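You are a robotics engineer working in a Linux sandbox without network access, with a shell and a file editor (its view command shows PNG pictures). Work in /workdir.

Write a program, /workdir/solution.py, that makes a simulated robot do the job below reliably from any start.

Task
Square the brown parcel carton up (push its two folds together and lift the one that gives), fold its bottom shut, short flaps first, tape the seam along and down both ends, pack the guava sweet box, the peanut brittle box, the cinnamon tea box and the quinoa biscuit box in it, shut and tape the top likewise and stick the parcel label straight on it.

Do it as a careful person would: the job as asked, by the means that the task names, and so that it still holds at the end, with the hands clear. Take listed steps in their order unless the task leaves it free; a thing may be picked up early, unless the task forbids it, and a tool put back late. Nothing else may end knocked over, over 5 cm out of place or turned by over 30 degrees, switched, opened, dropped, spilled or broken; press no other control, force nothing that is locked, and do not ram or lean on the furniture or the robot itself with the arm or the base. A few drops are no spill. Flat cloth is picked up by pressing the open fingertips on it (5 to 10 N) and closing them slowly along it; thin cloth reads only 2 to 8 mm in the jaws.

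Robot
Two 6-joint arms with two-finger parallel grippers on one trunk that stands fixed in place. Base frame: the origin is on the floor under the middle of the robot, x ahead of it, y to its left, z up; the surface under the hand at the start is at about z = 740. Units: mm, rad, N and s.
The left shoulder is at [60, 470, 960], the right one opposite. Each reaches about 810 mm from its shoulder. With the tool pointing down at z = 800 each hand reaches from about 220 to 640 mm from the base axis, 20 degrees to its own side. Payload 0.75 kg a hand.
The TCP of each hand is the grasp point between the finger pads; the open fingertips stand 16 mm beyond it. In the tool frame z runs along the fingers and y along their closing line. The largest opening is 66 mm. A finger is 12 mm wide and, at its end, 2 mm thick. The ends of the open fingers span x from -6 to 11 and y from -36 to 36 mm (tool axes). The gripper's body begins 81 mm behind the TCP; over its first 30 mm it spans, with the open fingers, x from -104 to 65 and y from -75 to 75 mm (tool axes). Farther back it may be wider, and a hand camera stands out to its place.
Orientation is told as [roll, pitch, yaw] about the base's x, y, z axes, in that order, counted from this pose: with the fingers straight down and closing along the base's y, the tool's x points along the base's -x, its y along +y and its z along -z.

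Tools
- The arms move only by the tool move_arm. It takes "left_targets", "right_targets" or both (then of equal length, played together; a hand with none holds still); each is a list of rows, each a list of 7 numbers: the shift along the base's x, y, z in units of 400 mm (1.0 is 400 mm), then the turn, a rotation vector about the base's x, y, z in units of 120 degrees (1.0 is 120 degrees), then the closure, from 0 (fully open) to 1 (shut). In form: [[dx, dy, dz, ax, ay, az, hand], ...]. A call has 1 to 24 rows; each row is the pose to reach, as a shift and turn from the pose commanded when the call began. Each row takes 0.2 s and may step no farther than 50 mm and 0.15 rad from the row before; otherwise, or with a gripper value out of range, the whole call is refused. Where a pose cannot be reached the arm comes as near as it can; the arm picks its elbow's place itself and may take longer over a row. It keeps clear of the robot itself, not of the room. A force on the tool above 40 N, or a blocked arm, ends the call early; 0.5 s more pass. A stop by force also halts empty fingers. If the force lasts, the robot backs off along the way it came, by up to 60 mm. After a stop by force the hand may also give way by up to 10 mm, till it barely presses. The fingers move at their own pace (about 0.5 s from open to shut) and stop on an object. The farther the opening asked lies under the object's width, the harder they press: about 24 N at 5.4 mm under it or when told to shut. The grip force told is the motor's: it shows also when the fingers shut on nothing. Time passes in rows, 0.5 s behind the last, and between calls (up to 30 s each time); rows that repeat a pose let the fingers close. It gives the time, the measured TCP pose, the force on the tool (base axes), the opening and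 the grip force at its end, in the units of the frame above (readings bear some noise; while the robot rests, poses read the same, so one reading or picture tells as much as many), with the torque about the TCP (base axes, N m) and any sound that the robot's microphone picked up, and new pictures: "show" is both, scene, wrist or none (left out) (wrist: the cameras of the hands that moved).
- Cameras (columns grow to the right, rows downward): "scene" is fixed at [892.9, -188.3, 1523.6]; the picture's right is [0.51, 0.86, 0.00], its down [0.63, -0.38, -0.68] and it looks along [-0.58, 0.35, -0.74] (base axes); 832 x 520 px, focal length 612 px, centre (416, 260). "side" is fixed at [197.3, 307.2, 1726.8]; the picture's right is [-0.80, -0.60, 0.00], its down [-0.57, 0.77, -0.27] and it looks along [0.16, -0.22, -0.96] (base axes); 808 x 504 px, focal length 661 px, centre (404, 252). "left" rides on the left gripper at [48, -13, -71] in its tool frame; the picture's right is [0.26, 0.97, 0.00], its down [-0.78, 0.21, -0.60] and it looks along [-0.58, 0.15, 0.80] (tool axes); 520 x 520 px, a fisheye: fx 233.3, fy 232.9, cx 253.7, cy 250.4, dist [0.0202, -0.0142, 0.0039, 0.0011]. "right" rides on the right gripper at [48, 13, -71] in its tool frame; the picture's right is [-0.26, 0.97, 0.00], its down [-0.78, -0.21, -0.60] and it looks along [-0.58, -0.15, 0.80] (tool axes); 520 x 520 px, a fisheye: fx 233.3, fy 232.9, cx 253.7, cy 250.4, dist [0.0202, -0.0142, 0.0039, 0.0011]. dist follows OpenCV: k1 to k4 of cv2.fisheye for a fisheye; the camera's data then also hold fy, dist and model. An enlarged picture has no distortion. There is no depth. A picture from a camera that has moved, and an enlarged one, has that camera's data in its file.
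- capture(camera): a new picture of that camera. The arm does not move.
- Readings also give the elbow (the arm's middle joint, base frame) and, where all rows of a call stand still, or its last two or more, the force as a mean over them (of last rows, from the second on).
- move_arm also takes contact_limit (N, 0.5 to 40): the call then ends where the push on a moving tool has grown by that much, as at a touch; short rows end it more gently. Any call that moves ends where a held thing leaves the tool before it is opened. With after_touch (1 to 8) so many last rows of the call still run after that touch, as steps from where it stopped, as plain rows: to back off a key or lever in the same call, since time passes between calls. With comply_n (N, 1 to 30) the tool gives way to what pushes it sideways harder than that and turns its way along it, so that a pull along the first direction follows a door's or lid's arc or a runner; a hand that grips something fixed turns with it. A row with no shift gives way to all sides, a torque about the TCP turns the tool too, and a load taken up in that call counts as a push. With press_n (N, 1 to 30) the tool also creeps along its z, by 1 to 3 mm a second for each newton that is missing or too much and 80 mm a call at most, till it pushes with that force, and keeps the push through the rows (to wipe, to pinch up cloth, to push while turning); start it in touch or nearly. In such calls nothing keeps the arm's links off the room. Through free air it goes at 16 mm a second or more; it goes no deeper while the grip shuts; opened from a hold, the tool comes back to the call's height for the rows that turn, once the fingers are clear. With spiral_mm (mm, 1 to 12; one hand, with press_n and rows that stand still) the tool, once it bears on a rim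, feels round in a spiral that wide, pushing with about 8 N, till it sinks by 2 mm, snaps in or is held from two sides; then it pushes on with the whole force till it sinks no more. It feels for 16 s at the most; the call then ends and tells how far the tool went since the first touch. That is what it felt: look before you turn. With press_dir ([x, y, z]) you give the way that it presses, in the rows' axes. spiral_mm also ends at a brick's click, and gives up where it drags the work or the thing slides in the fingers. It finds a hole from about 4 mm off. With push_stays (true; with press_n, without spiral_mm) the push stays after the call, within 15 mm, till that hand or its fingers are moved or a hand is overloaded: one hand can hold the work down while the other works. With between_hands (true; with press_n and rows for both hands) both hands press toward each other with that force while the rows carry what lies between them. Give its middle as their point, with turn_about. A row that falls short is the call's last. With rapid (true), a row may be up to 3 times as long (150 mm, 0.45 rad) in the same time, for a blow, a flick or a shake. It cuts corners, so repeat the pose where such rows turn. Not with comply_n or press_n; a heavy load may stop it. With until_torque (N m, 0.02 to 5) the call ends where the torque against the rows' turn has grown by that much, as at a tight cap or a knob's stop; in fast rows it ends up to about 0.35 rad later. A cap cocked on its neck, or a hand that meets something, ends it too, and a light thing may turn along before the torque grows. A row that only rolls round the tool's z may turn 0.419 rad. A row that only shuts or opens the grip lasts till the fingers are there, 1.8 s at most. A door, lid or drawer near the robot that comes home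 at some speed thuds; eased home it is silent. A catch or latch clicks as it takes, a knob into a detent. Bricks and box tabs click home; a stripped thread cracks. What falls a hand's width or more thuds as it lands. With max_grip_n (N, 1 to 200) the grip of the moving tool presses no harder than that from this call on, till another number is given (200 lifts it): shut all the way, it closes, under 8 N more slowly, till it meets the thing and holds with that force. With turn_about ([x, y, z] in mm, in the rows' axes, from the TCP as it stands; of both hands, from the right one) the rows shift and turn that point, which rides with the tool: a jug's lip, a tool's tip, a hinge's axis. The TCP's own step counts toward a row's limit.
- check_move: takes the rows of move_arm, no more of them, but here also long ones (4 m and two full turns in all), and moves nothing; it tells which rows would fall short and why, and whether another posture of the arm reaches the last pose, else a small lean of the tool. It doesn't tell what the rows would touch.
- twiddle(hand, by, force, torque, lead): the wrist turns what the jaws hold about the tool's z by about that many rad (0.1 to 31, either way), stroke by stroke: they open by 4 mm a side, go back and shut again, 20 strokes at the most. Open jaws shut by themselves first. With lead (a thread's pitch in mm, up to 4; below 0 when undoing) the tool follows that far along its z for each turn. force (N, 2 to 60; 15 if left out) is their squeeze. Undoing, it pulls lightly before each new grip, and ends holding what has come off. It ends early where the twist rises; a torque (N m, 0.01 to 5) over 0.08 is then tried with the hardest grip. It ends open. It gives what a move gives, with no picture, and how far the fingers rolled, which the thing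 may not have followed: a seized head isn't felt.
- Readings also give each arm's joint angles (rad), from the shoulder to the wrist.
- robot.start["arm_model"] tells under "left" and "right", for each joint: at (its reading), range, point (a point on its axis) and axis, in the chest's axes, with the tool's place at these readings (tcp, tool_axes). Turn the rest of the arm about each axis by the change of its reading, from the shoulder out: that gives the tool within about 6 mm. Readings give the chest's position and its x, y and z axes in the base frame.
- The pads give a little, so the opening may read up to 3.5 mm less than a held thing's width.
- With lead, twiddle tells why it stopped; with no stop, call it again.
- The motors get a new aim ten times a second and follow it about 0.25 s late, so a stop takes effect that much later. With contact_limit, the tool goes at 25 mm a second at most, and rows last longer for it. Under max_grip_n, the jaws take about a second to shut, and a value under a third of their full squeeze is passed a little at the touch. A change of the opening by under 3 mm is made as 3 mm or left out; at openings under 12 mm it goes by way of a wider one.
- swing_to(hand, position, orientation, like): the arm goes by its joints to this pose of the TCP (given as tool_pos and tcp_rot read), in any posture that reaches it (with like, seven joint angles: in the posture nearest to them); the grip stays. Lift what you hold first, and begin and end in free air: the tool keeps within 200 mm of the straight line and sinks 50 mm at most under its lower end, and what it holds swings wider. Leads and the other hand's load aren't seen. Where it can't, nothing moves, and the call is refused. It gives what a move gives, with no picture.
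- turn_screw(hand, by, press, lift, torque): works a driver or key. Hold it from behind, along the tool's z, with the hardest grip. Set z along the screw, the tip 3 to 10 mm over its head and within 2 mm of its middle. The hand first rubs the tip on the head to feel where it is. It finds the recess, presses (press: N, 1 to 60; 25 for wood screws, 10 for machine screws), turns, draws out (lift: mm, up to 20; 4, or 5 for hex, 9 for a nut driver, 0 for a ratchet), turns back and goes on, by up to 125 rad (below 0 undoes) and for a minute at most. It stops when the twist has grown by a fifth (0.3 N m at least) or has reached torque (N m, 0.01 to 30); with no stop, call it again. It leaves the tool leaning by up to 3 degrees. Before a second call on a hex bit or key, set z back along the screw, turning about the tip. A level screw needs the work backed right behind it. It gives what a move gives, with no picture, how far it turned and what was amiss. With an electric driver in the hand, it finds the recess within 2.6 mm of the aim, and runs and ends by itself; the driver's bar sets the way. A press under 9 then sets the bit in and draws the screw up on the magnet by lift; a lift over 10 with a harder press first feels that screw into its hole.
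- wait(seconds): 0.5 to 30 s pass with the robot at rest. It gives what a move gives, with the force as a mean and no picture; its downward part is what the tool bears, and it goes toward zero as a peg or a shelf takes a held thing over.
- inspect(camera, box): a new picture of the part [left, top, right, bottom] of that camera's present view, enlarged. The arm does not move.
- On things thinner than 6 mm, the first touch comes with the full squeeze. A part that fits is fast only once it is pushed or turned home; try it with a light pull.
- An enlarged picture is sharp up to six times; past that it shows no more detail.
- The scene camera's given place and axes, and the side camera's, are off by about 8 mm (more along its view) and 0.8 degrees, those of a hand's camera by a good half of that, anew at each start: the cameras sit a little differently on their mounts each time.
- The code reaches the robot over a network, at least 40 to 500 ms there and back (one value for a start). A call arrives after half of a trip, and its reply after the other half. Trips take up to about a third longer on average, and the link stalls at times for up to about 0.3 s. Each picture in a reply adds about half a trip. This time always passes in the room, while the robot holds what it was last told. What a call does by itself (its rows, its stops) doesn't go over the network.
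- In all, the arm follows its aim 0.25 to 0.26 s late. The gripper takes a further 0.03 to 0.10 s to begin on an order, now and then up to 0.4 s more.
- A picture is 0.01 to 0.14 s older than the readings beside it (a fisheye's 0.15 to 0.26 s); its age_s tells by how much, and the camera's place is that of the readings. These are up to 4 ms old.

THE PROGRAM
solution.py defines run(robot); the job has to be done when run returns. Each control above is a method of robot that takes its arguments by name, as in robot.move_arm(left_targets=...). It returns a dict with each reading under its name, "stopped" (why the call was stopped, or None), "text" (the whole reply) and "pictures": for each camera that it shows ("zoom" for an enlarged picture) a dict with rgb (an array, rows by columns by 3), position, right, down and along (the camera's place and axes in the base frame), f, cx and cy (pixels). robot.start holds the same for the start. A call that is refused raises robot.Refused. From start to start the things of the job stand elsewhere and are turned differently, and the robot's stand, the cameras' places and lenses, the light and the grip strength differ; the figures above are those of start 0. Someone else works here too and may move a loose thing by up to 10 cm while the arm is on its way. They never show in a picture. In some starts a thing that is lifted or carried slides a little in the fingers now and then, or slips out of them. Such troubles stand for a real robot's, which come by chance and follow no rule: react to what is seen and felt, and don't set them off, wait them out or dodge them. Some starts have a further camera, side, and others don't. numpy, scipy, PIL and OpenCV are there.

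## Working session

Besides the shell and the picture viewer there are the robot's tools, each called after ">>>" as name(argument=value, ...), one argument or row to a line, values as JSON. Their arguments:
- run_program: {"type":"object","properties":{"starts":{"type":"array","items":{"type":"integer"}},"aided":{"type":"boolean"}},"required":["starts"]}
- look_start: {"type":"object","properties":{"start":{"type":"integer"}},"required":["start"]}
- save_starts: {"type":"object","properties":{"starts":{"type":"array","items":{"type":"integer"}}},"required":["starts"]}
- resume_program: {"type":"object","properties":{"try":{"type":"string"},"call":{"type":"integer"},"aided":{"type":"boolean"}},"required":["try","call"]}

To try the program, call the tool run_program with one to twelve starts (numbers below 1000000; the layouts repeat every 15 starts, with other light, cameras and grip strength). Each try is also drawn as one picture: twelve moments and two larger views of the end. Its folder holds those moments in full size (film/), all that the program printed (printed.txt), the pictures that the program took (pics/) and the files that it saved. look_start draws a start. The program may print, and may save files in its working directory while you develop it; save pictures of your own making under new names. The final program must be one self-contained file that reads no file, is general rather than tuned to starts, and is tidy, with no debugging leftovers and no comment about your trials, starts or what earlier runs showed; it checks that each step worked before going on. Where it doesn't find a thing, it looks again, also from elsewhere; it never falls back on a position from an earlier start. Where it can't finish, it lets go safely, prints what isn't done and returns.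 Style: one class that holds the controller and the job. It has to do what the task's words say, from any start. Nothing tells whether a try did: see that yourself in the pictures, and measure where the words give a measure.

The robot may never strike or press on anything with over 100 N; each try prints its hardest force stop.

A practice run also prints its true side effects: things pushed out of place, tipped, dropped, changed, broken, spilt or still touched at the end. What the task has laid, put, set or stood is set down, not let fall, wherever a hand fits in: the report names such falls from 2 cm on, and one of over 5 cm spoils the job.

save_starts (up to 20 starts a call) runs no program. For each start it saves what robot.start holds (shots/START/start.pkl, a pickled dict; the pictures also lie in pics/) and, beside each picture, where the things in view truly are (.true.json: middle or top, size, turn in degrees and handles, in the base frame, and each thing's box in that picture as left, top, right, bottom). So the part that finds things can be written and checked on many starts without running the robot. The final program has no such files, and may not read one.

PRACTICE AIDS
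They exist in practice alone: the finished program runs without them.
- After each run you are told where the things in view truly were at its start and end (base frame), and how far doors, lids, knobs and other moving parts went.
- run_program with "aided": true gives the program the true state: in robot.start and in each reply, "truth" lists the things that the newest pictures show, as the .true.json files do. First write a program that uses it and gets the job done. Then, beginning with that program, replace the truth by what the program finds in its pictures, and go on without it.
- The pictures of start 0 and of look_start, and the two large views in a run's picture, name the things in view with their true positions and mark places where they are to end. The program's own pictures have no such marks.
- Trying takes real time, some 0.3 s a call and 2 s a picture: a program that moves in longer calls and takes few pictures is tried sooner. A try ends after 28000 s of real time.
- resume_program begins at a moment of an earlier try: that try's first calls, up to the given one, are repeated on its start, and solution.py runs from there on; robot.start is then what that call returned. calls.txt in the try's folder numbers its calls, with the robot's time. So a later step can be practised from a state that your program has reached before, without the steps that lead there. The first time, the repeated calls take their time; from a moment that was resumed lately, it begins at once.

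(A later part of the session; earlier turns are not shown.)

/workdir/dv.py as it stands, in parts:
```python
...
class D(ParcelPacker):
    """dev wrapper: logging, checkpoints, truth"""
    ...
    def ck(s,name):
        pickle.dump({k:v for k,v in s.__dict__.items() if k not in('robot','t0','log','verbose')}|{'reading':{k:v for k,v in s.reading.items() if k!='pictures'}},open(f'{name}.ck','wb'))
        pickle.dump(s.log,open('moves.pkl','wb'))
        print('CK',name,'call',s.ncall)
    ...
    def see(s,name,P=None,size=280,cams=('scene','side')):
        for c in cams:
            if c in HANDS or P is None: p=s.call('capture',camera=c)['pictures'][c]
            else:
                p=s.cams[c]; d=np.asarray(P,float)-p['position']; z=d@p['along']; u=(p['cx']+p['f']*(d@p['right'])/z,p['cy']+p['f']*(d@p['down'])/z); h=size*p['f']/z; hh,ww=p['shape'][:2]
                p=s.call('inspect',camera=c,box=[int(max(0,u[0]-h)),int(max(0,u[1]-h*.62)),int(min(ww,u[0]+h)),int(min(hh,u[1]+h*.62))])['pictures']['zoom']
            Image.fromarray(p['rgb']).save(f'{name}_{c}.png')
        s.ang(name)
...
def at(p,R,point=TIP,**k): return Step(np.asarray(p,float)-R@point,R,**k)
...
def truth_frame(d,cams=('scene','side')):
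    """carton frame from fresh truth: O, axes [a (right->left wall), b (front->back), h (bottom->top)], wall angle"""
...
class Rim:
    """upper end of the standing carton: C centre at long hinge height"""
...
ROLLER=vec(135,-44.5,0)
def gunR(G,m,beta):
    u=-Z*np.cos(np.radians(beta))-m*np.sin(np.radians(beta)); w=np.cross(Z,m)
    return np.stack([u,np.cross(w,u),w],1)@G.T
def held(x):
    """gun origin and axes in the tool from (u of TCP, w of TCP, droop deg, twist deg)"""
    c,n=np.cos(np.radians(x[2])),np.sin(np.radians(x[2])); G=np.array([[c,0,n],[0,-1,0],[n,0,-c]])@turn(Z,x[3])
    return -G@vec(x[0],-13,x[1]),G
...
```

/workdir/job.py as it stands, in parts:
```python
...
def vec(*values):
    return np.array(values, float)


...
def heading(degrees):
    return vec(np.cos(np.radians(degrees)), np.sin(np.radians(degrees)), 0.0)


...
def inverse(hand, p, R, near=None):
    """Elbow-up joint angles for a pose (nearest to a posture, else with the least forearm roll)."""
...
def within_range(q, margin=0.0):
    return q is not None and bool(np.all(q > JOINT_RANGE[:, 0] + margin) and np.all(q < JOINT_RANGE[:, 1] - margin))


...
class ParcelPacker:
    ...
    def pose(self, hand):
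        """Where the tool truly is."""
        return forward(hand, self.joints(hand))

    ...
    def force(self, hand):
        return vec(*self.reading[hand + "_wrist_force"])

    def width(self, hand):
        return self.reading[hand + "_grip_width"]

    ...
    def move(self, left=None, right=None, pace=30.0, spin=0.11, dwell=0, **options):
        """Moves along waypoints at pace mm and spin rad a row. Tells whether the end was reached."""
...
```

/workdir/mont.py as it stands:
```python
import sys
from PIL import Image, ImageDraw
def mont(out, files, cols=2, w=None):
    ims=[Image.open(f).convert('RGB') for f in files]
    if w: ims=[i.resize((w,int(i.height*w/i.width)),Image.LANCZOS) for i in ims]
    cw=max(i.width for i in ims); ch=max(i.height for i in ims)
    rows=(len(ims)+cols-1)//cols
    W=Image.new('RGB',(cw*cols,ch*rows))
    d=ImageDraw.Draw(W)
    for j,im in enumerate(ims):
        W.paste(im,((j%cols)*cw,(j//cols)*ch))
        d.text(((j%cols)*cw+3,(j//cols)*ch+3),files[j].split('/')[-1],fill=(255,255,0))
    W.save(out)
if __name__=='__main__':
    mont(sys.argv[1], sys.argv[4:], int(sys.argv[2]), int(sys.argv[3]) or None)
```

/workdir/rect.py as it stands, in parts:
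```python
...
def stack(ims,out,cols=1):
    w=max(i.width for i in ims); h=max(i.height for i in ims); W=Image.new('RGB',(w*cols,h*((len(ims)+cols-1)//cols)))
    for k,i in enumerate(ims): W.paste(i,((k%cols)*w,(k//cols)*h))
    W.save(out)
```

```bash
cd /workdir; cat src/20_survey.py dv.py; cat solution.py
```

```text
    # ------------------------------------------------------------------ survey

    def tour(self):
        """Looks at the table with both hands from many sides and calibrates on those pictures."""
        self.move(*(Step(vec(330, -300 * side_of(h), 1040), DOWN, joints=True) for h in HANDS))
        for h in HANDS:
            self.sync(h)
        # x, y, z, lean (degrees), the way it leans, and the hand's turn about the upright
        stations = {
            "left": [(330, 330, 1060, 0, 0, 0), (400, 600, 930, 0, 0, 0), (330, 560, 960, 35, -70, -40),
                     (420, 430, 930, 25, 180, -100), (470, 280, 900, 20, -60, -130), (400, 150, 920, 40, -70, -60),
                     (480, 200, 900, 30, 0, 10), (440, 380, 920, 25, 80, 80), (340, 250, 1000, 10, 180, 30)],
            "right": [(330, -260, 1040, 0, 0, 0), (350, -130, 920, 0, 0, 0), (440, -100, 930, 35, 40, 60),
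                      (480, -200, 900, 20, 100, 130), (400, -280, 900, 30, 90, 90), (330, -330, 930, 20, 180, 30),
                      (450, -260, 900, 25, -40, -50), (400, -180, 900, 15, 180, -20), (330, -200, 1000, 15, 60, 40)]}
        views = []
        for pair in zip(*stations.values()):
            self.move(*(Step(vec(x, y, z), turn(np.cross(heading(way), Z), lean) @ turn(Z, spin) @ DOWN, joints=True)
                        for x, y, z, lean, way, spin in pair), dwell=2)
            views += [self.look(h) for h in HANDS]
        matches = self.calibrate(views)
        for h in HANDS:
            self.aim[h] = self.aim[h] + self.zero[h]
        return views, matches

import sys,time,pickle,os,glob,copy
sys.path.insert(0,'/workdir')
from job import *
from PIL import Image
np.set_printoptions(precision=1,suppress=True,linewidth=220)
SKIP=('robot','t0','log','T','reading','ncall','verbose')
def start_key(s): return tuple(np.round(s['pictures']['scene']['position']).astype(int))
class D(ParcelPacker):
    """dev wrapper: logging, checkpoints, truth"""
    def __init__(s,robot,ck=None):
        s.log=[]; s.t0=time.time(); s.T={}; s.ncall=0; s.verbose=True
        if ck is None:
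            super().__init__(robot); s.cams={c:{k:v for k,v in p.items() if k!='rgb'}|{'shape':p['rgb'].shape} for c,p in robot.start['pictures'].items() if c in('scene','side')}; s.key=start_key(robot.start)
        else:
            st=pickle.load(open(f'/workdir/runs/{ck}.ck','rb')); super().__init__(robot)
            s.__dict__.update(st)
            if 'left_tool_pos' in robot.start: s.reading=robot.start
        s.note(robot.start)
    def note(s,r):
        for t in r.get('truth') or []: s.T[t['name'].replace('brown parcel carton','c').strip()]=t
    def call(s,name,**a):
        r=super().call(name,**a); s.ncall+=1; s.note(r)
        if r.get('stopped') or 'out of reach' in r.get('text',''):
            print('  !!',s.ncall,[l[:170] for l in r['text'].split('\n') if 'stopped' in l or 'reach' in l])
        for l in r.get('text','').split('\n'):
            if 'sound' in l or 'hear' in l: print('  sound',s.ncall,l)
        return r
    def play(s,rows,options):
        ok=super().play(rows,options)
        s.log.append(dict(n=s.ncall,ok=ok,hands=list(rows),reading={k:v for k,v in s.reading.items() if k not in('pictures','text','truth')},
            **{k:copy.deepcopy(getattr(s,k)) for k in('aim','command','slack','push','synced','zero')}))
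        return ok
    def ck(s,name):
        pickle.dump({k:v for k,v in s.__dict__.items() if k not in('robot','t0','log','verbose')}|{'reading':{k:v for k,v in s.reading.items() if k!='pictures'}},open(f'{name}.ck','wb'))
        pickle.dump(s.log,open('moves.pkl','wb'))
        print('CK',name,'call',s.ncall)
    def cached(s):
        """calibration of this start from an earlier tour"""
        s.zero,s.mount=pickle.load(open('/workdir/cal.pkl','rb'))[s.key]
        for h in HANDS: s.aim[h]=s.joints(h); s.sync(h)
    def rep(s,tag,hs=HANDS):
        o=f"{tag} #{s.ncall} t={s.reading['clock']:.0f}/{time.time()-s.t0:.0f}"
        for h in hs:
            p,R=s.pose(h); c,Rc=s.aimed(h)
            o+=f" |{h[0]} {p} e={p-c} er={np.degrees(rotvec(R@Rc.T))} F={s.force(h)} w={s.width(h)}"
        print(o)
    def see(s,name,P=None,size=280,cams=('scene','side')):
        for c in cams:
            if c in HANDS or P is None: p=s.call('capture',camera=c)['pictures'][c]
            else:
                p=s.cams[c]; d=np.asarray(P,float)-p['position']; z=d@p['along']; u=(p['cx']+p['f']*(d@p['right'])/z,p['cy']+p['f']*(d@p['down'])/z); h=size*p['f']/z; hh,ww=p['shape'][:2]
                p=s.call('inspect',camera=c,box=[int(max(0,u[0]-h)),int(max(0,u[1]-h*.62)),int(min(ww,u[0]+h)),int(min(hh,u[1]+h*.62))])['pictures']['zoom']
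            Image.fromarray(p['rgb']).save(f'{name}_{c}.png')
        s.ang(name)
    def ang(s,tag):
        g=lambda k:('%.0f'%s.T[k]['now'] if k in s.T else '?')
        c=s.T.get('c',{}); i=s.T.get('c inside',{})
        if s.T: print(f"{tag}: wall {g('c left wall')}/{g('c right wall')}",*[e+' '+','.join(w[0].upper()+g(f'c {w} {e} flap') for w in('left','right','front','back')) for e in('bottom','top')],'c',c.get('centre'),c.get('yaw'),c.get('tilt'),'in',i.get('top'),i.get('yaw'))
TIP=vec(3,0,16)
def at(p,R,point=TIP,**k): return Step(np.asarray(p,float)-R@point,R,**k)
def tipof(d,h,point=TIP):
    p,R=d.pose(h); return p+R@point
def zoomh(d,name,h,P,half=70):
    p,R=d.pose(h); 
    if not hasattr(d,'proto'): d.proto={}
    if h not in d.proto: d.proto[h]=d.look(h)
    w=d.place(dict(d.proto[h],q=d.read_joints(h))); u=project(w,P)
    a=np.clip(u-half,0,520-2*half).astype(int)
    p=d.call('inspect',camera=h,box=[int(a[0]),int(a[1]),int(a[0]+2*half),int(a[1]+2*half)])['pictures']['zoom']
    Image.fromarray(p['rgb']).save(f'{name}.png')
def gun_in_tool(d):
    """gun axes and origin in the left tool's frame, from the truth (assumes no roll about the handle)"""
    g=d.T['red tape gun']; p,R=d.pose('left'); c=R.T@(g['centre']-p); k=unit(c-R.T@(g['handles'][0]-p))
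    w=unit(np.cross(k,Y)); w=w*-np.sign(w[2] if abs(w[2])>.2 else -w[0]*d.gsign); s=np.cross(w,k); a=np.arctan2(13,94)
    u=k*np.cos(a)-s*np.sin(a); return c,np.stack([u,np.cross(w,u),w],1)
def truth_frame(d,cams=('scene','side')):
    """carton frame from fresh truth: O, axes [a (right->left wall), b (front->back), h (bottom->top)], wall angle"""
    old=d.T; d.T={}
    for c in cams:
        if c in d.cams or c in HANDS: d.call('capture',camera=c)
    T=d.T; d.T={**old,**T}
    th=next((T[k]['now'] if 'back' not in k else 180-T[k]['now'] for k in('c left wall','c right wall','c back wall') if k in T),90); t=np.radians(th)
    s=vec(-np.cos(t),np.sin(t),0); o=vec(np.sin(t),np.cos(t),0)
    mid={'front':-75*s-2*Y,'back':75*s+2*Y,'left':110*X+2*o,'right':-110*X-2*o}; m=[];w=[]
    for k,p in mid.items():
        n='c' if k=='front' else f'c {k} wall'
        if n in T: m.append(p); w.append(T[n]['centre'])
        for e,sg in(('top',1),('bottom',-1)):
            n=f'c {k} {e} flap'
            if n in T: m.append(p+sg*Z*(50.5 if k in('front','back') else 47)); w.append(T[n]['pivot'])
    m=np.array(m); w=np.array(w,float); r,res=Rotation.align_vectors(w-w.mean(0),m-m.mean(0)); R=r.as_matrix()
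    O=w.mean(0)-R@m.mean(0); print('   frame',O,'a %.1f'%bearing(R[:,0]),'h',R[:,2]*100,'wall',th,'n',len(m),'res %.1f'%res)
    return O,R,th
FLAPS={'left':(1,0),'right':(-1,0),'far':(0,1),'near':(0,-1)}
class Rim:
    """upper end of the standing carton: C centre at long hinge height"""
    def __init__(s,O,F,th=90):
        s.C=O+50.5*Z; s.a=unit(F[:,0]*vec(1,1,0)); s.a=s.a*np.sign(s.a[1]); s.b=np.cross(s.a,Z); s.ang={k:0. for k in FLAPS}
    def hinge(s,k):
        i,j=FLAPS[k]; out=i*s.a+j*s.b
        return s.C+112*i*s.a+77*j*s.b-3.5*abs(i)*Z,out,np.cross(Z,out)
    def on(s,k,phi,r,off=2,along=0):
        H,out,t=s.hinge(k); c,n=np.cos(np.radians(phi)),np.sin(np.radians(phi))
        return H+r*(c*Z-n*out)+off*(n*Z+c*out)+along*t
    def normal(s,k,phi):
        H,out,t=s.hinge(k); return np.sin(np.radians(phi))*Z+np.cos(np.radians(phi))*out
    def boxes(s,**ang):
        o={}
        for k,(i,j) in FLAPS.items():
            H,out,t=s.hinge(k); w=75 if i else 112; phi=ang.get(k,s.ang[k]); n=s.normal(k,phi)
            o['w_'+k]=Box(H-90*Z,np.stack([t,out,Z],1),vec(w+2,2,90))
            o['f_'+k]=Box(s.on(k,phi,38,0),np.stack([t,n,np.cross(t,n)],1),vec(w-2,2,38))
        return o
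def choose(d,hand,pts,worlds,grip=1,leans=range(0,61,10),ok=lambda R:True,spot=TIP,cap=10,pref=None):
    """one orientation for a list of tip points; worlds: extra boxes at each"""
    base=dict(d.things); best=[]
    for lean in leans:
        for way in (range(0,360,30) if lean else [0]):
            for roll in range(0,360,30):
                R=turn(np.cross(heading(way),Z),lean)@turn(Z,roll)@DOWN
                if not ok(R): continue
                q=None; sc=99
                for p,w in zip(pts,worlds):
                    q=inverse(hand,p-R@spot,R,q)
                    if not within_range(q,.05) or q[2]<.45 or abs(q[4])<.25: sc=-99; break
                    d.things={**base,**w}; sc=min(sc,d.clearance(hand,q,grip,skip=HANDS,fingers=False)[0])
                    if sc<-5: break
                best.append((min(sc,cap)-lean/20-abs(q[5] if q is not None else 0)*.3-(pref(R) if pref else 0),sc,lean,way,roll))
    d.things=base; b=max(best); print('   choose',hand,np.round(b,1))
    return turn(np.cross(heading(b[3]),Z),b[2])@turn(Z,b[4])@DOWN
def firm(d,hands,limit=12,n=2,gain=.8):
    for _ in range(n):
        st={}
        for h in hands:
            J=jacobian(h,d.aim[h])[:3]; C=(J/STIFFNESS)@J.T; err=d.aimed(h)[0]-d.pose(h)[0]
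            f=d.push[h]+gain*np.linalg.solve(C+1.0*np.eye(3),err); st[h]=Step(push=f*min(1,limit/np.linalg.norm(f)))
        d.move(**st,dwell=1)
    print('     push',[d.push[h] for h in hands])
ROLLER=vec(135,-44.5,0)
def gunR(G,m,beta):
    u=-Z*np.cos(np.radians(beta))-m*np.sin(np.radians(beta)); w=np.cross(Z,m)
    return np.stack([u,np.cross(w,u),w],1)@G.T
def held(x):
    """gun origin and axes in the tool from (u of TCP, w of TCP, droop deg, twist deg)"""
    c,n=np.cos(np.radians(x[2])),np.sin(np.radians(x[2])); G=np.array([[c,0,n],[0,-1,0],[n,0,-c]])@turn(Z,x[3])
    return -G@vec(x[0],-13,x[1]),G
def fit_held(v,x0=(-50,0,53,0),rad=37.5,verbose=False):
    p,R=v['tool']; rgb=v['rgb'].astype(float); red=(rgb[...,0]>1.9*rgb[...,1]+8)&(rgb[...,1]<1.5*rgb[...,2]+8)
    c,G=held(x0); u=project(v,p+R@(c+G@vec(30,14,25))).round().astype(int)
    lab,n=ndimage.label(ndimage.binary_opening(red,iterations=1)); ids=lab[max(0,u[1]-15):u[1]+15,u[0]-30:u[0]+30]; m=ndimage.binary_fill_holes(lab==np.bincount(ids[ids>0]).argmax())
    hull=cv2.convexHull(np.argwhere(m)[:,::-1].astype(np.int32))[:,0]; rays=camera_rays(v,hull)@v['R'].T@R; o=R.T@(v['p']-p)
    def f(x):
        c,G=held(x); a=(o-c)@G; d=rays@G; q=a+d*((25-a[2])/d[:,2])[:,None]
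        return np.r_[np.hypot(q[:,0]-30,q[:,1]-14)-rad,(x-x0)/vec(5,3,4,5)]
    s=least_squares(f,vec(*x0),loss='soft_l1')
    if verbose: print(s.x,np.abs(s.fun).mean())
    return s.x
import sys; sys.path.insert(0,'/workdir')
from dv import *
def run(robot):
    d=D(robot,ck='029_start11/down'); O,F,th=truth_frame(d); r=Rim(O,F)
    x0=(-57.5,-2,52.5,0); c,G=held(x0); roller=c+G@ROLLER; m=r.a; top=r.C+2*Z; W=3.5*Z; ax=np.stack([r.a,r.b,Z],1)
    def say(k):
        p,R=d.pose('left'); print(k,d.ncall,'rigid',(p+R@roller-top)@ax,d.force('left'),d.width('left'))
    E=top+113*m; f=6
    for a in (42,60,80,95,105,113):
        d.move(at(top+a*m+12*Z,gunR(G,m,0),roller,push=W-f*Z),pace=4,dwell=1); say(f'a{a}')
    for g in (20,45,70,90):
        n=Z*np.cos(np.radians(g))+m*np.sin(np.radians(g)); d.move(at(E+12*n,gunR(G,m,g*.9),roller,push=W-f*n),pace=4,spin=.06,dwell=1); say(f'g{g}')
    d.ck('g90')
    for z in (10,20,30,40,50):
        d.move(at(E+12*m-z*Z,gunR(G,m,81),roller),pace=4,dwell=1); say(f'z{z}')
        if z in(30,40): d.ck(f'z{z}')
    d.ck('wall')
    d.move(at(E+60*m-70*Z,gunR(G,m,70),roller,push=W),pace=6,dwell=2); d.see('off',E,130,['scene'])
```

```bash
cd /workdir; ls runs/032_start11 runs/033_start11; cat runs/032_start11/solution.py; cat runs/032_start11/printed.txt | tail -20; cat runs/033_start11/printed.txt | tail -32; cat runs/029_start11/solution.py
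```

```text
runs/032_start11:
calls.txt
dn.ck
film
film.png
moves.pkl
off_scene.png
pics
printed.txt
solution.py

runs/033_start11:
calls.txt
film
film.png
g90.ck
moves.pkl
off_scene.png
pics
printed.txt
solution.py
wall.ck
z30.ck
z40.ck
import sys; sys.path.insert(0,'/workdir')
from dv import *
def run(robot):
    d=D(robot,ck='031_start11/wall'); O,F,th=truth_frame(d); r=Rim(O,F)
    x0=(-57.5,-2,52.5,0); c,G=held(x0); roller=c+G@ROLLER; m=r.a; top=r.C+2*Z; W=3.5*Z; ax=np.stack([r.a,r.b,Z],1)
    def gun(k,size=130,cams=['scene']):
        if cams: d.see(k,tipof(d,'left',roller),size,cams=cams)
        x=fit_held(d.look('left'),x0); c2,G2=held(x); p,R=d.pose('left')
        print(k,d.ncall,'held',x,'roller',(p+R@(c2+G2@ROLLER)-top)@ax,'rigid',(p+R@roller-top)@ax,d.force('left'),d.width('left'))
    E=top+114*m
    for f,z in ((2,-60),(3,-45),(4,-60),(5,-45),(6,-60)):
        d.move(at(E+12*m+z*Z,gunR(G,m,70),roller,push=W-f*m),pace=3,dwell=2); gun(f'f{f}',cams=[])
    d.move(at(E+12*m-50*Z,gunR(G,m,90),roller,push=W-7*m),pace=3,dwell=2); gun('b90',cams=[])
    d.move(at(E+12*m-10*Z,gunR(G,m,90),roller),pace=3,dwell=2); gun('up',cams=[])
    d.move(at(E+12*m-60*Z,gunR(G,m,90),roller),pace=3,dwell=2); gun('dn',cams=[]); d.ck('dn')
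    d.move(at(E+70*m-60*Z,gunR(G,m,70),roller,push=W),pace=6,dwell=2); d.see('off',E,130,['scene'])
   frame [434.8 203.4 866.3] a 92.3 h [  -0.    0. -100.] wall 89.7 n 9 res 1.9
f2 221 held [-58.4  -2.3  53.4  -0. ] roller [122.9   0.6 -64.8] rigid [123.7  -2.1 -64.4] [-3.5 -2.5 -3.4] 21.8
f3 223 held [-58.7  -2.3  53.5  -0.1] roller [122.7   1.  -49.7] rigid [123.8  -2.1 -49. ] [-1.3 -0.3 -7.9] 21.8
f4 225 held [-58.7  -2.3  53.5   0.1] roller [122.4   0.8 -65.2] rigid [123.7  -2.2 -65.1] [ 0.4  1.7 -2.3] 21.8
f5 227 held [-58.8  -2.   53.5  -0.3] roller [122.6  -1.4 -51.7] rigid [123.4  -4.6 -50.5] [ 0.   0.9 -8.2] 21.8
f6 229 held [-58.5  -2.7  53.6  -0.5] roller [123.1  -2.  -67.5] rigid [123.3  -4.9 -65.8] [-0.3  3.3 -2.1] 21.8
b90 231 held [-59.6  -2.3  53.7  -1.6] roller [120.   -1.1 -62.4] rigid [121.1  -5.  -57.1] [-2.3  0.8 -1.5] 22.1
up 233 held [-59.8  -1.4  53.3  -1.6] roller [119.6  -1.3 -22.9] rigid [121.   -4.8 -17.6] [ 3.1  5.  -8.4] 22.1
  sound 234 heard: snap, rip
dn 235 held [-59.2  -2.1  53.7  -1.7] roller [122.3   1.2 -70.3] rigid [122.9  -2.8 -64.6] [-3.9  1.2 -1. ] 22.1
CK dn call 235
off: wall 90/90 bottom L90,R90,F90,B90 top L0,R-0,F0,B2 c [358.0, 200.0, 866.0] -88.0 90 in [435.0, 203.0, 911.0] -88.0
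   frame [434.5 203.3 866.3] a 92.4 h [  -0.    -0.1 -100. ] wall 89.7 n 9 res 2.0
a42 198 rigid [41.9 -0.1 12.7] [-2.1  1.9  1.7] 21.8
  sound 199 heard: rip
a60 199 rigid [58.3 -1.4 12.5] [ 3.9 -5.3  5.3] 21.8
  sound 200 heard: rip
a80 200 rigid [77.7 -1.1 12.7] [ 2.7 -4.6  6.7] 21.8
  sound 201 heard: rip
a95 201 rigid [93.6 -1.3 12.6] [ 3.5 -4.4  4.9] 21.8
a105 202 rigid [102.4  -1.4  12.7] [ 4.4 -3.9  5.7] 21.8
a113 203 rigid [116.1  -3.4   6.1] [ 4.3 -3.4  0.8] 21.8
g20 204 rigid [120.3  -5.7   2.5] [ 6.3 -1.7 -0.1] 21.8
g45 205 rigid [121.4  -7.5  -0.2] [ 0.9  0.6 -2. ] 21.8
g70 206 rigid [120.6  -7.3  -4.8] [ 0.7  0.7 -1.8] 21.8
g90 207 rigid [120.   -6.2  -7.3] [-3.1  0.8 -2.4] 21.8
CK g90 call 207
z10 208 rigid [121.1  -3.5 -15.5] [ 0.9  2.  -1.7] 21.8
z20 209 rigid [122.2  -3.9 -25.4] [ 0.8  2.8 -2.6] 21.8
z30 210 rigid [122.3  -3.6 -36.2] [-0.4  3.7 -1.5] 21.8
CK z30 call 210
z40 211 rigid [122.6  -3.5 -45.7] [ 0.6  4.  -0.9] 21.8
CK z40 call 211
z50 212 rigid [122.5  -3.  -55.7] [ 0.3  5.  -1.7] 21.8
CK wall call 212
  sound 213 heard: snap
off: wall 90/90 bottom L90,R90,F90,B90 top L0,R-0,F1,B1 c [358.0, 200.0, 866.0] -88.0 90 in [434.0, 203.0, 911.0] -88.0
import sys; sys.path.insert(0,'/workdir')
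from dv import *
def run(robot):
    d=D(robot,ck='028_start11/gun'); O,F,th=truth_frame(d); r=Rim(O,F); r.ang.update(left=90,right=90,near=50,far=50)
    c,G=gun_in_tool(d); roller=c+G@ROLLER; m=r.a; top=r.C+2*Z
    def gun(k,size=130):
        d.see(k,tipof(d,'left',roller),size,cams=['scene']); c2,G2=gun_in_tool(d); p,R=d.pose('left')
        print('   turned',np.degrees(rotvec(G.T@G2)),'roller',(p+R@(c2+G2@ROLLER)-top)@np.stack([r.a,r.b,Z],1)); d.rep(k)
    RR=tool_axes(leaning(r.a,48),x=Z); H=top-88*r.a
    print(inverse('right',H+40*Z,RR),inverse('right',H+40*Z,tool_axes(leaning(r.a,48),x=-Z)))
    if not within_range(inverse('right',H+40*Z,RR),.1): RR=tool_axes(leaning(r.a,48),x=-Z)
    d.travel('right',at(H+95*Z-20*r.a,RR,grip=0.05))
    d.move(right=[at(H+50*Z,RR),at(H+35*Z,RR,push=-2*Z),at(H+18*Z,RR,grip=.2,push=-4*Z),at(H,RR,grip=.3,push=-10*Z)],pace=6,dwell=2); d.see('hold',top,200,['scene']); d.rep('hold')
    W=3.5*Z
    p=top+30*m+12*Z
    d.move(Step(d.aimed('left')[0]+150*Z))
    d.move(at(p+60*m+60*Z,gunR(G,m,20),roller,joints=True),pace=15,spin=.07); d.move(at(p+20*Z,gunR(G,m,20),roller),pace=12,dwell=2); gun('above')
    c,G=gun_in_tool(d); roller=c+G@ROLLER; d.gun=c,G
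    d.move(at(p,gunR(G,m,20),roller,push=W-7*Z),pace=4,dwell=3); gun('down'); d.ck('down')
    d.move(at(p+40*m,gunR(G,m,30),roller),pace=5,dwell=2); gun('mid')
    E=top+114*m
    d.move(at(E+12*Z-3*m,gunR(G,m,50),roller),pace=5,dwell=2); gun('edge'); d.ck('edge')
    st=[]
    for g in (30,60,90):
        n=Z*np.cos(np.radians(g))+m*np.sin(np.radians(g)); st.append(at(E+12*n,gunR(G,m,60),roller,push=W-5*n))
    d.move(st,pace=4,dwell=1); d.move(at(E+12*m-45*Z,gunR(G,m,60),roller),pace=5,dwell=2); gun('wall'); d.ck('wall')
```

```bash
cd /workdir; cat > solution.py <<'EOF'
import sys; sys.path.insert(0,'/workdir')
from dv import *
def run(robot):
    d=D(robot,ck='029_start11/down'); O,F,th=truth_frame(d); r=Rim(O,F)
    x0=(-57.5,-2,52.5,0); c,G=held(x0); roller=c+G@ROLLER; m=r.a; top=r.C+2*Z; W=3.5*Z; ax=np.stack([r.a,r.b,Z],1)
    def say(k):
        p,R=d.pose('left'); u=R@G[:,0]; print(k,d.ncall,'rigid',(p+R@roller-top)@ax,'beta %.0f'%np.degrees(np.arctan2(-u@m,-u[2])),d.force('left'),d.width('left'))
    E=top+109*m-2*Z
    for b in (90,95,100,105,110): print(b,[within_range(inverse('left',*at(E+14.5*m-z*Z,gunR(G,m,b),roller)[:2])) for z in(0,30,60)])
    d.move([at(top+a*m+12*Z,gunR(G,m,10),roller,push=W-4*Z) for a in(42,80)],pace=5,dwell=1); say('a80')
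    d.move(at(top+100*m+12*Z,gunR(G,m,45),roller,push=W-3*Z),pace=4,spin=.06,dwell=1); say('a100')
    for g,b,f in ((0,60,3),(30,70,2.5),(60,85,2.5),(90,97,4)):
        n=Z*np.cos(np.radians(g))+m*np.sin(np.radians(g)); d.move(at(E+14.5*n,gunR(G,m,b),roller,push=W-f*n),pace=3,spin=.06,dwell=1); say(f'g{g}')
    d.ck('g90')
    for z in (10,20,30,40,50):
        d.move(at(E+14.5*m-z*Z,gunR(G,m,97),roller,push=W-5*m),pace=4,dwell=1); say(f'z{z}')
    d.ck('wall')
    for b in (80,65,55,45,35):
        d.move(at(E+14.5*m-50*Z,gunR(G,m,b),roller,push=W-3*m),pace=4,spin=.06,dwell=1); say(f'b{b}')
    d.move(at(E+50*m-50*Z,gunR(G,m,45),roller,push=W),pace=6,dwell=2); say('off'); d.see('off',E,130,['scene','left']); d.ck('off')
EOF
```

```text
(no output)
```

>>> resume_program(
  try="029_start11",
  call=195,
  aided=true,
)

```text
start 11: the program ran to its end; ended at 352 s after 22 calls; force stops 0; side effects: parcel back bottom is still touched; parcel front bottom is still touched; parcel gun is still touched; picture: runs/034_start11/film.png
truly, at the start (base frame, mm): brown parcel carton middle [372.0, 294.0, 742.0], turned -88.0 degrees; guava sweet box middle [328.0, -54.0, 768.0], turned -89.0 degrees; brown parcel carton inside top [328.0, 292.0, 818.0], turned -88.0 degrees; peanut brittle box middle [331.0, -166.0, 766.0], turned -89.0 degrees; cinnamon tea box middle [414.0, -52.0, 769.0], turned -89.0 degrees; quinoa biscuit box middle [417.0, -164.0, 767.0], turned -89.0 degrees; parcel label middle [533.0, -31.0, 815.0], turned -110.0 degrees; brown parcel carton left top flap middle [456.0, 332.0, 748.0], turned to 0.0 degrees (shut 90.0, open 0.0); brown parcel carton left wall middle [371.0, 329.0, 748.0], turned to 2.0 degrees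 (shut 90.0, open 0.0); brown parcel carton front top flap middle [461.0, 297.0, 742.0], turned to 0.0 degrees (shut 90.0, open 0.0); goods board middle [373.0, -109.0, 744.0], turned -89.0 degrees; brown parcel carton left bottom flap middle [286.0, 326.0, 748.0], turned to 0.0 degrees (shut 90.0, open 0.0); brown parcel carton back bottom flap middle [289.0, 141.0, 751.0], turned to 0.0 degrees (shut 90.0, open 0.0); brown parcel carton front bottom flap middle [283.0, 291.0, 742.0], turned to 0.0 degrees (shut 90.0, open 0.0); brown parcel carton back wall middle [378.0, 144.0, 751.0], turned to 178.0 degrees (shut 90.0, open 0.0); brown parcel carton back top flap middle [466.0, 147.0, 751.0], turned to 0.0 degrees (shut 90.0, open 0.0)
truly, at the end (base frame, mm): brown parcel carton middle [358.0, 200.0, 866.0], turned -88.0 degrees; guava sweet box middle [328.0, -54.0, 768.0], turned -89.0 degrees; brown parcel carton inside top [435.0, 203.0, 911.0], turned -88.0 degrees; peanut brittle box middle [331.0, -166.0, 766.0], turned -89.0 degrees; cinnamon tea box middle [414.0, -52.0, 769.0], turned -89.0 degrees; quinoa biscuit box middle [417.0, -164.0, 767.0], turned -89.0 degrees; parcel label middle [533.0, -31.0, 815.0], turned -110.0 degrees; brown parcel carton right bottom flap middle [438.0, 130.0, 913.0], turned to 90.0 degrees (shut 90.0, open 0.0); brown parcel carton right wall middle [439.0, 91.0, 866.0], turned to 89.7 degrees (shut 90.0, open 0.0); red tape gun middle [423.0, 429.0, 997.0], turned -89.0 degrees; brown parcel carton back bottom flap middle [474.0, 204.0, 917.0], turned to 90.3 degrees (shut 90.0, open 0.0); brown parcel carton front bottom flap middle [396.0, 202.0, 917.0], turned to 90.3 degrees (shut 90.0, open 0.0); brown parcel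 carton back wall middle [512.0, 206.0, 866.0], turned to 90.3 degrees (shut 90.0, open 0.0); brown parcel carton right top flap middle [439.0, 91.0, 782.0], turned to -0.0 degrees (shut 90.0, open 0.0); brown parcel carton left bottom flap middle [432.0, 277.0, 913.0], turned to 90.0 degrees (shut 90.0, open 0.0); brown parcel carton front top flap middle [358.0, 200.0, 778.0], turned to 0.4 degrees (shut 90.0, open 0.0)
truly, parts that move: brown parcel carton left top flap turns from 90 (shut) to 0 (open) degrees: 0 at the start, 0 to 0 on the way, 0 at the end; brown parcel carton left wall turns from 90 (shut) to 0 (open) degrees: 2 at the start, 2 to 89.7 on the way, 89.7 at the end; brown parcel carton front top flap turns from 90 (shut) to 0 (open) degrees: 0 at the start, 0 to 0.6 on the way, 0.4 at the end; brown parcel carton left bottom flap turns from 90 (shut) to 0 (open) degrees: 0 at the start, 0 to 90 on the way, 90 at the end; brown parcel carton back bottom flap turns from 90 (shut) to 0 (open) degrees: 0 at the start, 0 to 90.3 on the way, 90.3 at the end; brown parcel carton front bottom flap turns from 90 (shut) to 0 (open) degrees: 0 at the start, 0 to 90.3 on the way, 90.3 at the end; brown parcel carton back wall turns from 90 (shut) to 0 (open) degrees: 178 at the start, 90.3 to 178 on the way, 90.3 at the end; brown parcel carton back top flap turns from 90 (shut) to 0 (open) degrees: 0 at the start, 0 to 0 on the way, 0 at the end
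   frame [434.5 203.3 866.3] a 92.4 h [  -0.    -0.1 -100. ] wall 89.7 n 9 res 2.0
90 [True, True, True]
95 [True, True, True]
100 [True, True, True]
105 [True, True, True]
110 [False, False, False]
  sound 198 heard: rip
a80 198 rigid [77. -1. 13.] beta 10 [ 4.5 -4.5  3.9] 21.8
  sound 200 heard: rip
a100 200 rigid [97.7 -0.8 11.9] beta 45 [-0.1 -0.8  1.9] 21.8
g0 201 rigid [110.4  -1.2  10.8] beta 60 [-0.3 -0.1  1. ] 21.8
g30 202 rigid [117.5  -2.8   5.6] beta 69 [ 1.5  0.9 -0.3] 21.8
g60 203 rigid [120.2  -1.4   3.7] beta 85 [-3.9 -2.1 -0.6] 21.8
  sound 204 heard: rip
g90 204 rigid [124.1   0.7  -6.4] beta 96 [-2.4  0.1 -1. ] 21.8
CK g90 call 204
z10 205 rigid [123.9  -0.2 -15.1] beta 96 [-2.2  1.1 -1.2] 21.8
z20 206 rigid [123.5  -0.2 -25.4] beta 96 [-3.2  2.  -0.5] 21.8
z30 207 rigid [123.4  -1.2 -36.5] beta 96 [-2.1  0.7 -0.7] 21.8
  sound 208 heard: rip
z40 208 rigid [123.7  -1.4 -46.9] beta 96 [-2.2  0.6  0. ] 21.8
z50 209 rigid [123.4  -1.8 -56.2] beta 96 [-2.1  2.1 -1.1] 21.8
CK wall call 209
b80 210 rigid [123.7  -0.9 -58.1] beta 79 [ 2.6  4.6 -7.9] 21.8
b65 211 rigid [122.9  -1.5 -56.8] beta 64 [ 3.3  2.8 -6.3] 21.8
b55 212 rigid [122.7  -2.2 -55.4] beta 54 [ 0.2  1.7 -8. ] 21.8
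b45 213 rigid [122.2  -2.  -54.5] beta 44 [-0.6  1.1 -7.2] 21.8
b35 214 rigid [125.2  -0.5 -53.8] beta 34 [ 0.7  1.7 -7. ] 21.8
off 215 rigid [161.1  -1.8 -56.1] beta 44 [-2.7 -2.5 -4.1] 21.8
off: wall 90/90 bottom L90,R90,F90,B90 top L0,R-0,F0,B1 c [358.0, 200.0, 866.0] -88.0 90 in [435.0, 203.0, 911.0] -88.0
CK off call 217
```

```bash
cd /workdir; python3 mont.py v/a.png 2 800 runs/034_start11/off_scene.png runs/034_start11/off_left.png
```

```text
(no output)
```

View /workdir/v/a.png

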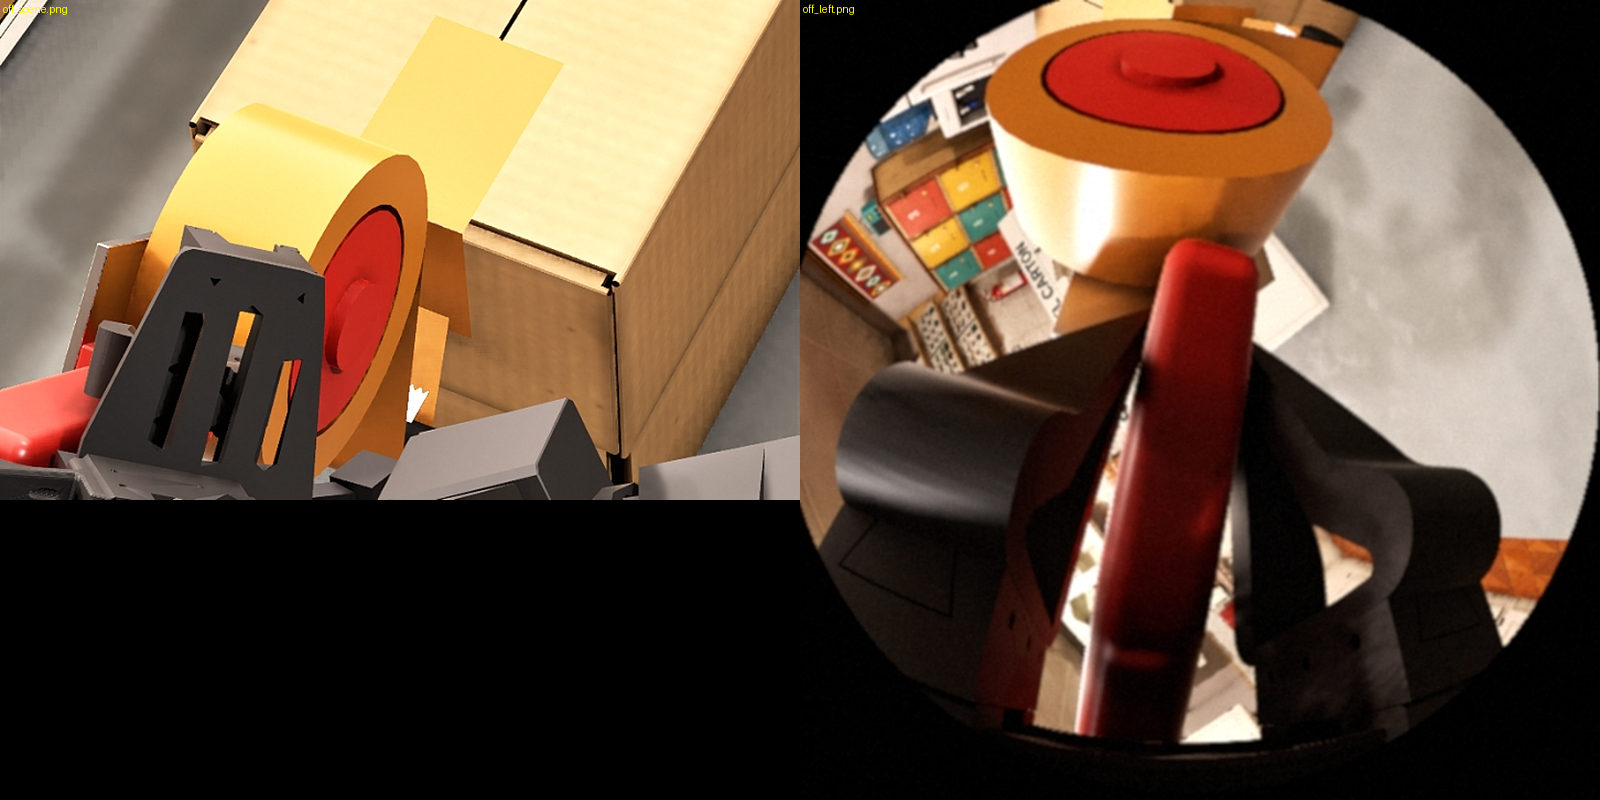

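```bash
cd /workdir
cat > solution.py <<'EOF'
import sys; sys.path.insert(0,'/workdir')
from dv import *
def run(robot):
    d=D(robot,ck='034_start11/wall'); O,F,th=truth_frame(d); r=Rim(O,F)
    x0=(-57.5,-2,52.5,0); c,G=held(x0); roller=c+G@ROLLER; m=r.a; top=r.C+2*Z; W=3.5*Z; ax=np.stack([r.a,r.b,Z],1)
    def say(k):
        p,R=d.pose('left'); u=R@G[:,0]; print(k,d.ncall,'rigid',(p+R@roller-top)@ax,'beta %.0f'%np.degrees(np.arctan2(-u@m,-u[2])),d.force('left'),d.width('left'))
    E=top+109*m-2*Z
    for z in (60,70,80):
        d.move(at(E+14.5*m-z*Z,gunR(G,m,97),roller,push=W-5*m),pace=4,dwell=1); say(f'z{z}')
    for b in (75,55,45,35,25):
        d.move(at(E+14.5*m-80*Z,gunR(G,m,b),roller,push=W-3*m),pace=4,spin=.06,dwell=1); say(f'b{b}')
    d.see('tilt',E,130,['scene'])
    for k in (30,45,60,75,90):
        d.move(at(E+k*m-80*Z,gunR(G,m,25),roller,push=W),pace=6,dwell=1); say(f'off{k}')
    d.see('off',E,130,['scene']); d.ck('off')
EOF
```

```text
(no output)
```

>>> resume_program(
  try="034_start11",
  call=209,
  aided=true,
)

```text
start 11: the program ran to its end; ended at 363 s after 17 calls; force stops 0; side effects: parcel back bottom is still touched; parcel front bottom is still touched; parcel gun is still touched; picture: runs/035_start11/film.png
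truly, at the start (base frame, mm): brown parcel carton middle [372.0, 294.0, 742.0], turned -88.0 degrees; guava sweet box middle [328.0, -54.0, 768.0], turned -89.0 degrees; brown parcel carton inside top [328.0, 292.0, 818.0], turned -88.0 degrees; peanut brittle box middle [331.0, -166.0, 766.0], turned -89.0 degrees; cinnamon tea box middle [414.0, -52.0, 769.0], turned -89.0 degrees; quinoa biscuit box middle [417.0, -164.0, 767.0], turned -89.0 degrees; parcel label middle [533.0, -31.0, 815.0], turned -110.0 degrees; brown parcel carton left top flap middle [456.0, 332.0, 748.0], turned to 0.0 degrees (shut 90.0, open 0.0); brown parcel carton left wall middle [371.0, 329.0, 748.0], turned to 2.0 degrees (shut 90.0, open 0.0); brown parcel carton front top flap middle [461.0, 297.0, 742.0], turned to 0.0 degrees (shut 90.0, open 0.0); goods board middle [373.0, -109.0, 744.0], turned -89.0 degrees; brown parcel carton left bottom flap middle [286.0, 326.0, 748.0], turned to 0.0 degrees (shut 90.0, open 0.0); brown parcel carton back bottom flap middle [289.0, 141.0, 751.0], turned to 0.0 degrees (shut 90.0, open 0.0); brown parcel carton front bottom flap middle [283.0, 291.0, 742.0], turned to 0.0 degrees (shut 90.0, open 0.0); brown parcel carton back wall middle [378.0, 144.0, 751.0], turned to 178.0 degrees (shut 90.0, open 0.0); brown parcel carton back top flap middle [466.0, 147.0, 751.0], turned to 0.0 degrees (shut 90.0, open 0.0)
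truly, at the end (base frame, mm): brown parcel carton middle [358.0, 200.0, 866.0], turned -88.0 degrees; guava sweet box middle [328.0, -54.0, 768.0], turned -89.0 degrees; brown parcel carton inside top [435.0, 202.0, 911.0], turned -88.0 degrees; peanut brittle box middle [331.0, -166.0, 766.0], turned -89.0 degrees; cinnamon tea box middle [414.0, -52.0, 769.0], turned -89.0 degrees; quinoa biscuit box middle [417.0, -164.0, 767.0], turned -89.0 degrees; parcel label middle [533.0, -31.0, 815.0], turned -110.0 degrees; brown parcel carton right bottom flap middle [437.0, 129.0, 913.0], turned to 90.0 degrees (shut 90.0, open 0.0); brown parcel carton right wall middle [438.0, 90.0, 866.0], turned to 89.7 degrees (shut 90.0, open 0.0); red tape gun middle [426.0, 419.0, 983.0], turned -91.0 degrees; brown parcel carton back bottom flap middle [474.0, 203.0, 917.0], turned to 90.3 degrees (shut 90.0, open 0.0); brown parcel carton front bottom flap middle [396.0, 201.0, 917.0], turned to 90.3 degrees (shut 90.0, open 0.0); brown parcel carton back wall middle [512.0, 204.0, 866.0], turned to 90.3 degrees (shut 90.0, open 0.0); brown parcel carton right top flap middle [438.0, 90.0, 782.0], turned to -0.0 degrees (shut 90.0, open 0.0); brown parcel carton left bottom flap middle [433.0, 276.0, 913.0], turned to 90.0 degrees (shut 90.0, open 0.0); brown parcel carton front top flap middle [359.0, 200.0, 778.0], turned to 1.2 degrees (shut 90.0, open 0.0)
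truly, parts that move: brown parcel carton left top flap turns from 90 (shut) to 0 (open) degrees: 0 at the start, 0 to 0 on the way, 0 at the end; brown parcel carton left wall turns from 90 (shut) to 0 (open) degrees: 2 at the start, 2 to 89.7 on the way, 89.7 at the end; brown parcel carton front top flap turns from 90 (shut) to 0 (open) degrees: 0 at the start, 0 to 1.2 on the way, 1.2 at the end; brown parcel carton left bottom flap turns from 90 (shut) to 0 (open) degrees: 0 at the start, 0 to 90 on the way, 90 at the end; brown parcel carton back bottom flap turns from 90 (shut) to 0 (open) degrees: 0 at the start, 0 to 90.3 on the way, 90.3 at the end; brown parcel carton front bottom flap turns from 90 (shut) to 0 (open) degrees: 0 at the start, 0 to 90.3 on the way, 90.3 at the end; brown parcel carton back wall turns from 90 (shut) to 0 (open) degrees: 178 at the start, 90.3 to 178 on the way, 90.3 at the end; brown parcel carton back top flap turns from 90 (shut) to 0 (open) degrees: 0 at the start, 0 to 0 on the way, 0 at the end
   frame [435.  202.  867.3] a 92.2 h [  -0.1    0.9 -100. ] wall 89.7 n 9 res 1.7
z60 212 rigid [125.   -0.5 -65.9] beta 96 [-2.6  2.6 -0.3] 21.8
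z70 213 rigid [125.3   0.4 -75.9] beta 96 [-3.4  2.2 -0.5] 21.8
z80 214 rigid [125.    0.9 -85.6] beta 96 [-2.2  2.8  0.1] 21.8
b75 215 rigid [124.4  -1.2 -88.9] beta 74 [ 3.   4.5 -8.7] 21.8
b55 216 rigid [123.4  -3.7 -87.1] beta 54 [ 0.7  1.8 -7.7] 21.8
b45 217 rigid [127.2   1.4 -84.3] beta 44 [ 0.5  2.4 -6.1] 21.8
b35 218 rigid [141.6  10.  -80.8] beta 33 [-0.5  7.5 -3. ] 21.8
b25 219 rigid [148.6  18.6 -71.7] beta 23 [-2.  11.4  1.9] 22.4
tilt: wall 90/90 bottom L90,R90,F90,B90 top L0,R-0,F0,B1 c [359.0, 200.0, 866.0] -88.0 90 in [436.0, 202.0, 911.0] -88.0
off30 221 rigid [149.2   9.5 -74.7] beta 24 [3.1 2.9 2.5] 22.4
off45 222 rigid [155.3   1.4 -79.3] beta 24 [ 1.5 -0.4 -2.6] 22.4
off60 223 rigid [170.4   1.4 -79.3] beta 24 [ 1.1 -0.6 -2.5] 22.4
off75 224 rigid [185.6   0.5 -81.3] beta 24 [-2.5 -1.  -5. ] 22.4
  sound 225 heard: snap
off90 225 rigid [199.6  -0.1 -83.3] beta 25 [-4.9 -1.8 -5.6] 22.4
off: wall 90/90 bottom L90,R90,F90,B90 top L0,R-0,F1,B1 c [358.0, 200.0, 866.0] -88.0 90 in [435.0, 202.0, 911.0] -88.0
CK off call 226
```

```bash
cd /workdir; python3 mont.py v/a.png 2 800 runs/035_start11/tilt_scene.png runs/035_start11/off_scene.png
```

```text
(no output)
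```

View /workdir/v/a.png

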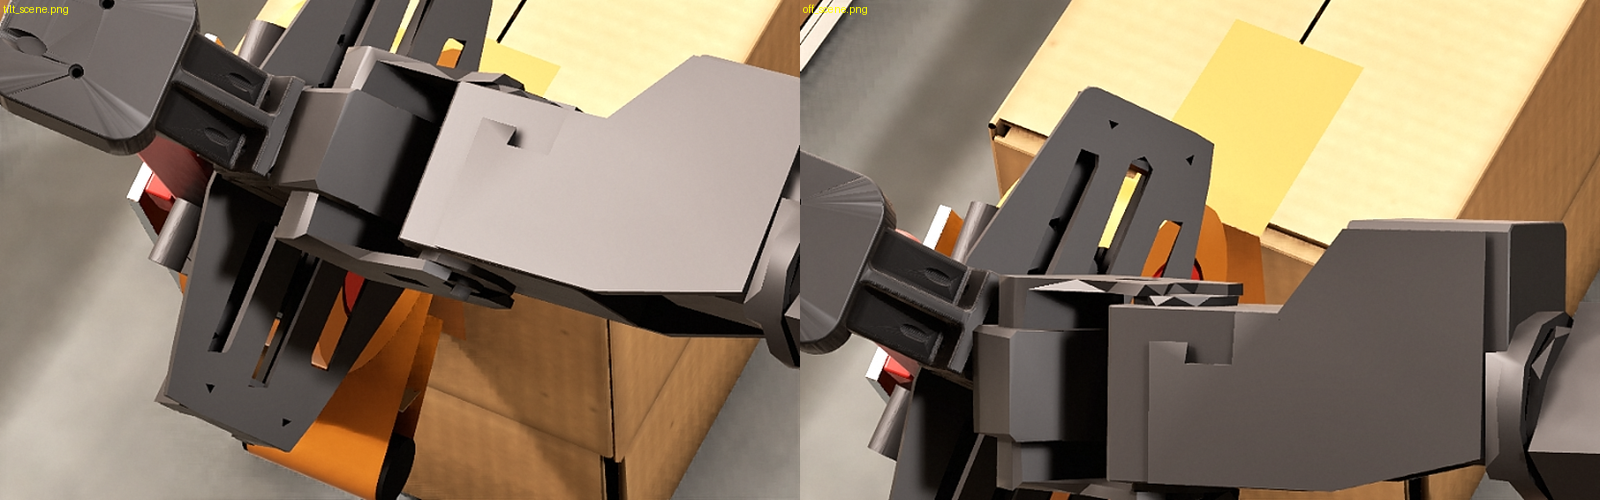

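```bash
cd /workdir
cat > t2.py <<'EOF'
from dv import *
c,G=held((-57.5,-2,52.5,0)); roller=c+G@ROLLER
def ok(p,m,b):
    q=inverse('left',*at(p,gunR(G,m,b),roller)[:2]); return within_range(q,.03) and q[2]>.3
for ztop in (919,845):
  print('top',ztop)
  for C in ((435,203),(430,260),(430,320),(380,260),(480,260)):
    o=''
    for br in (60,75,90,105,120):
        m=heading(br); top=vec(*C,ztop)
        lo=[b for b in range(-90,40,5) if all(ok(top-126*m-z*Z,m,b) for z in(-12,60))]
        hi=[b for b in range(40,130,5) if all(ok(top+126*m-z*Z,m,b) for z in(-12,60))]
        o+=f' | {br}: {min(lo) if lo else None} {max(hi) if hi else None}'
    print(C,o)
EOF
python3 t2.py
```

```text
top 919
(435, 203)  | 60: -55 95 | 75: -15 100 | 90: 0 105 | 105: 10 105 | 120: 15 100
(430, 260)  | 60: -80 90 | 75: -35 105 | 90: -15 110 | 105: 0 115 | 120: 5 110
(430, 320)  | 60: -90 80 | 75: -70 105 | 90: -30 115 | 105: -10 115 | 120: 0 115
(380, 260)  | 60: -80 100 | 75: -45 110 | 90: -20 115 | 105: -5 115 | 120: 0 110
(480, 260)  | 60: -80 75 | 75: -30 100 | 90: -5 105 | 105: 5 105 | 120: 10 100
top 845
(435, 203)  | 60: -55 85 | 75: -25 100 | 90: -10 105 | 105: 0 100 | 120: 5 90
(430, 260)  | 60: -70 80 | 75: -45 95 | 90: -20 105 | 105: -10 105 | 120: 0 95
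(430, 320)  | 60: -80 70 | 75: -65 90 | 90: -40 100 | 105: -20 105 | 120: -10 100
(380, 260)  | 60: -70 85 | 75: -50 100 | 90: -30 105 | 105: -15 105 | 120: -5 95
(480, 260)  | 60: -70 70 | 75: -40 90 | 90: -15 100 | 105: -5 105 | 120: 5 100
```

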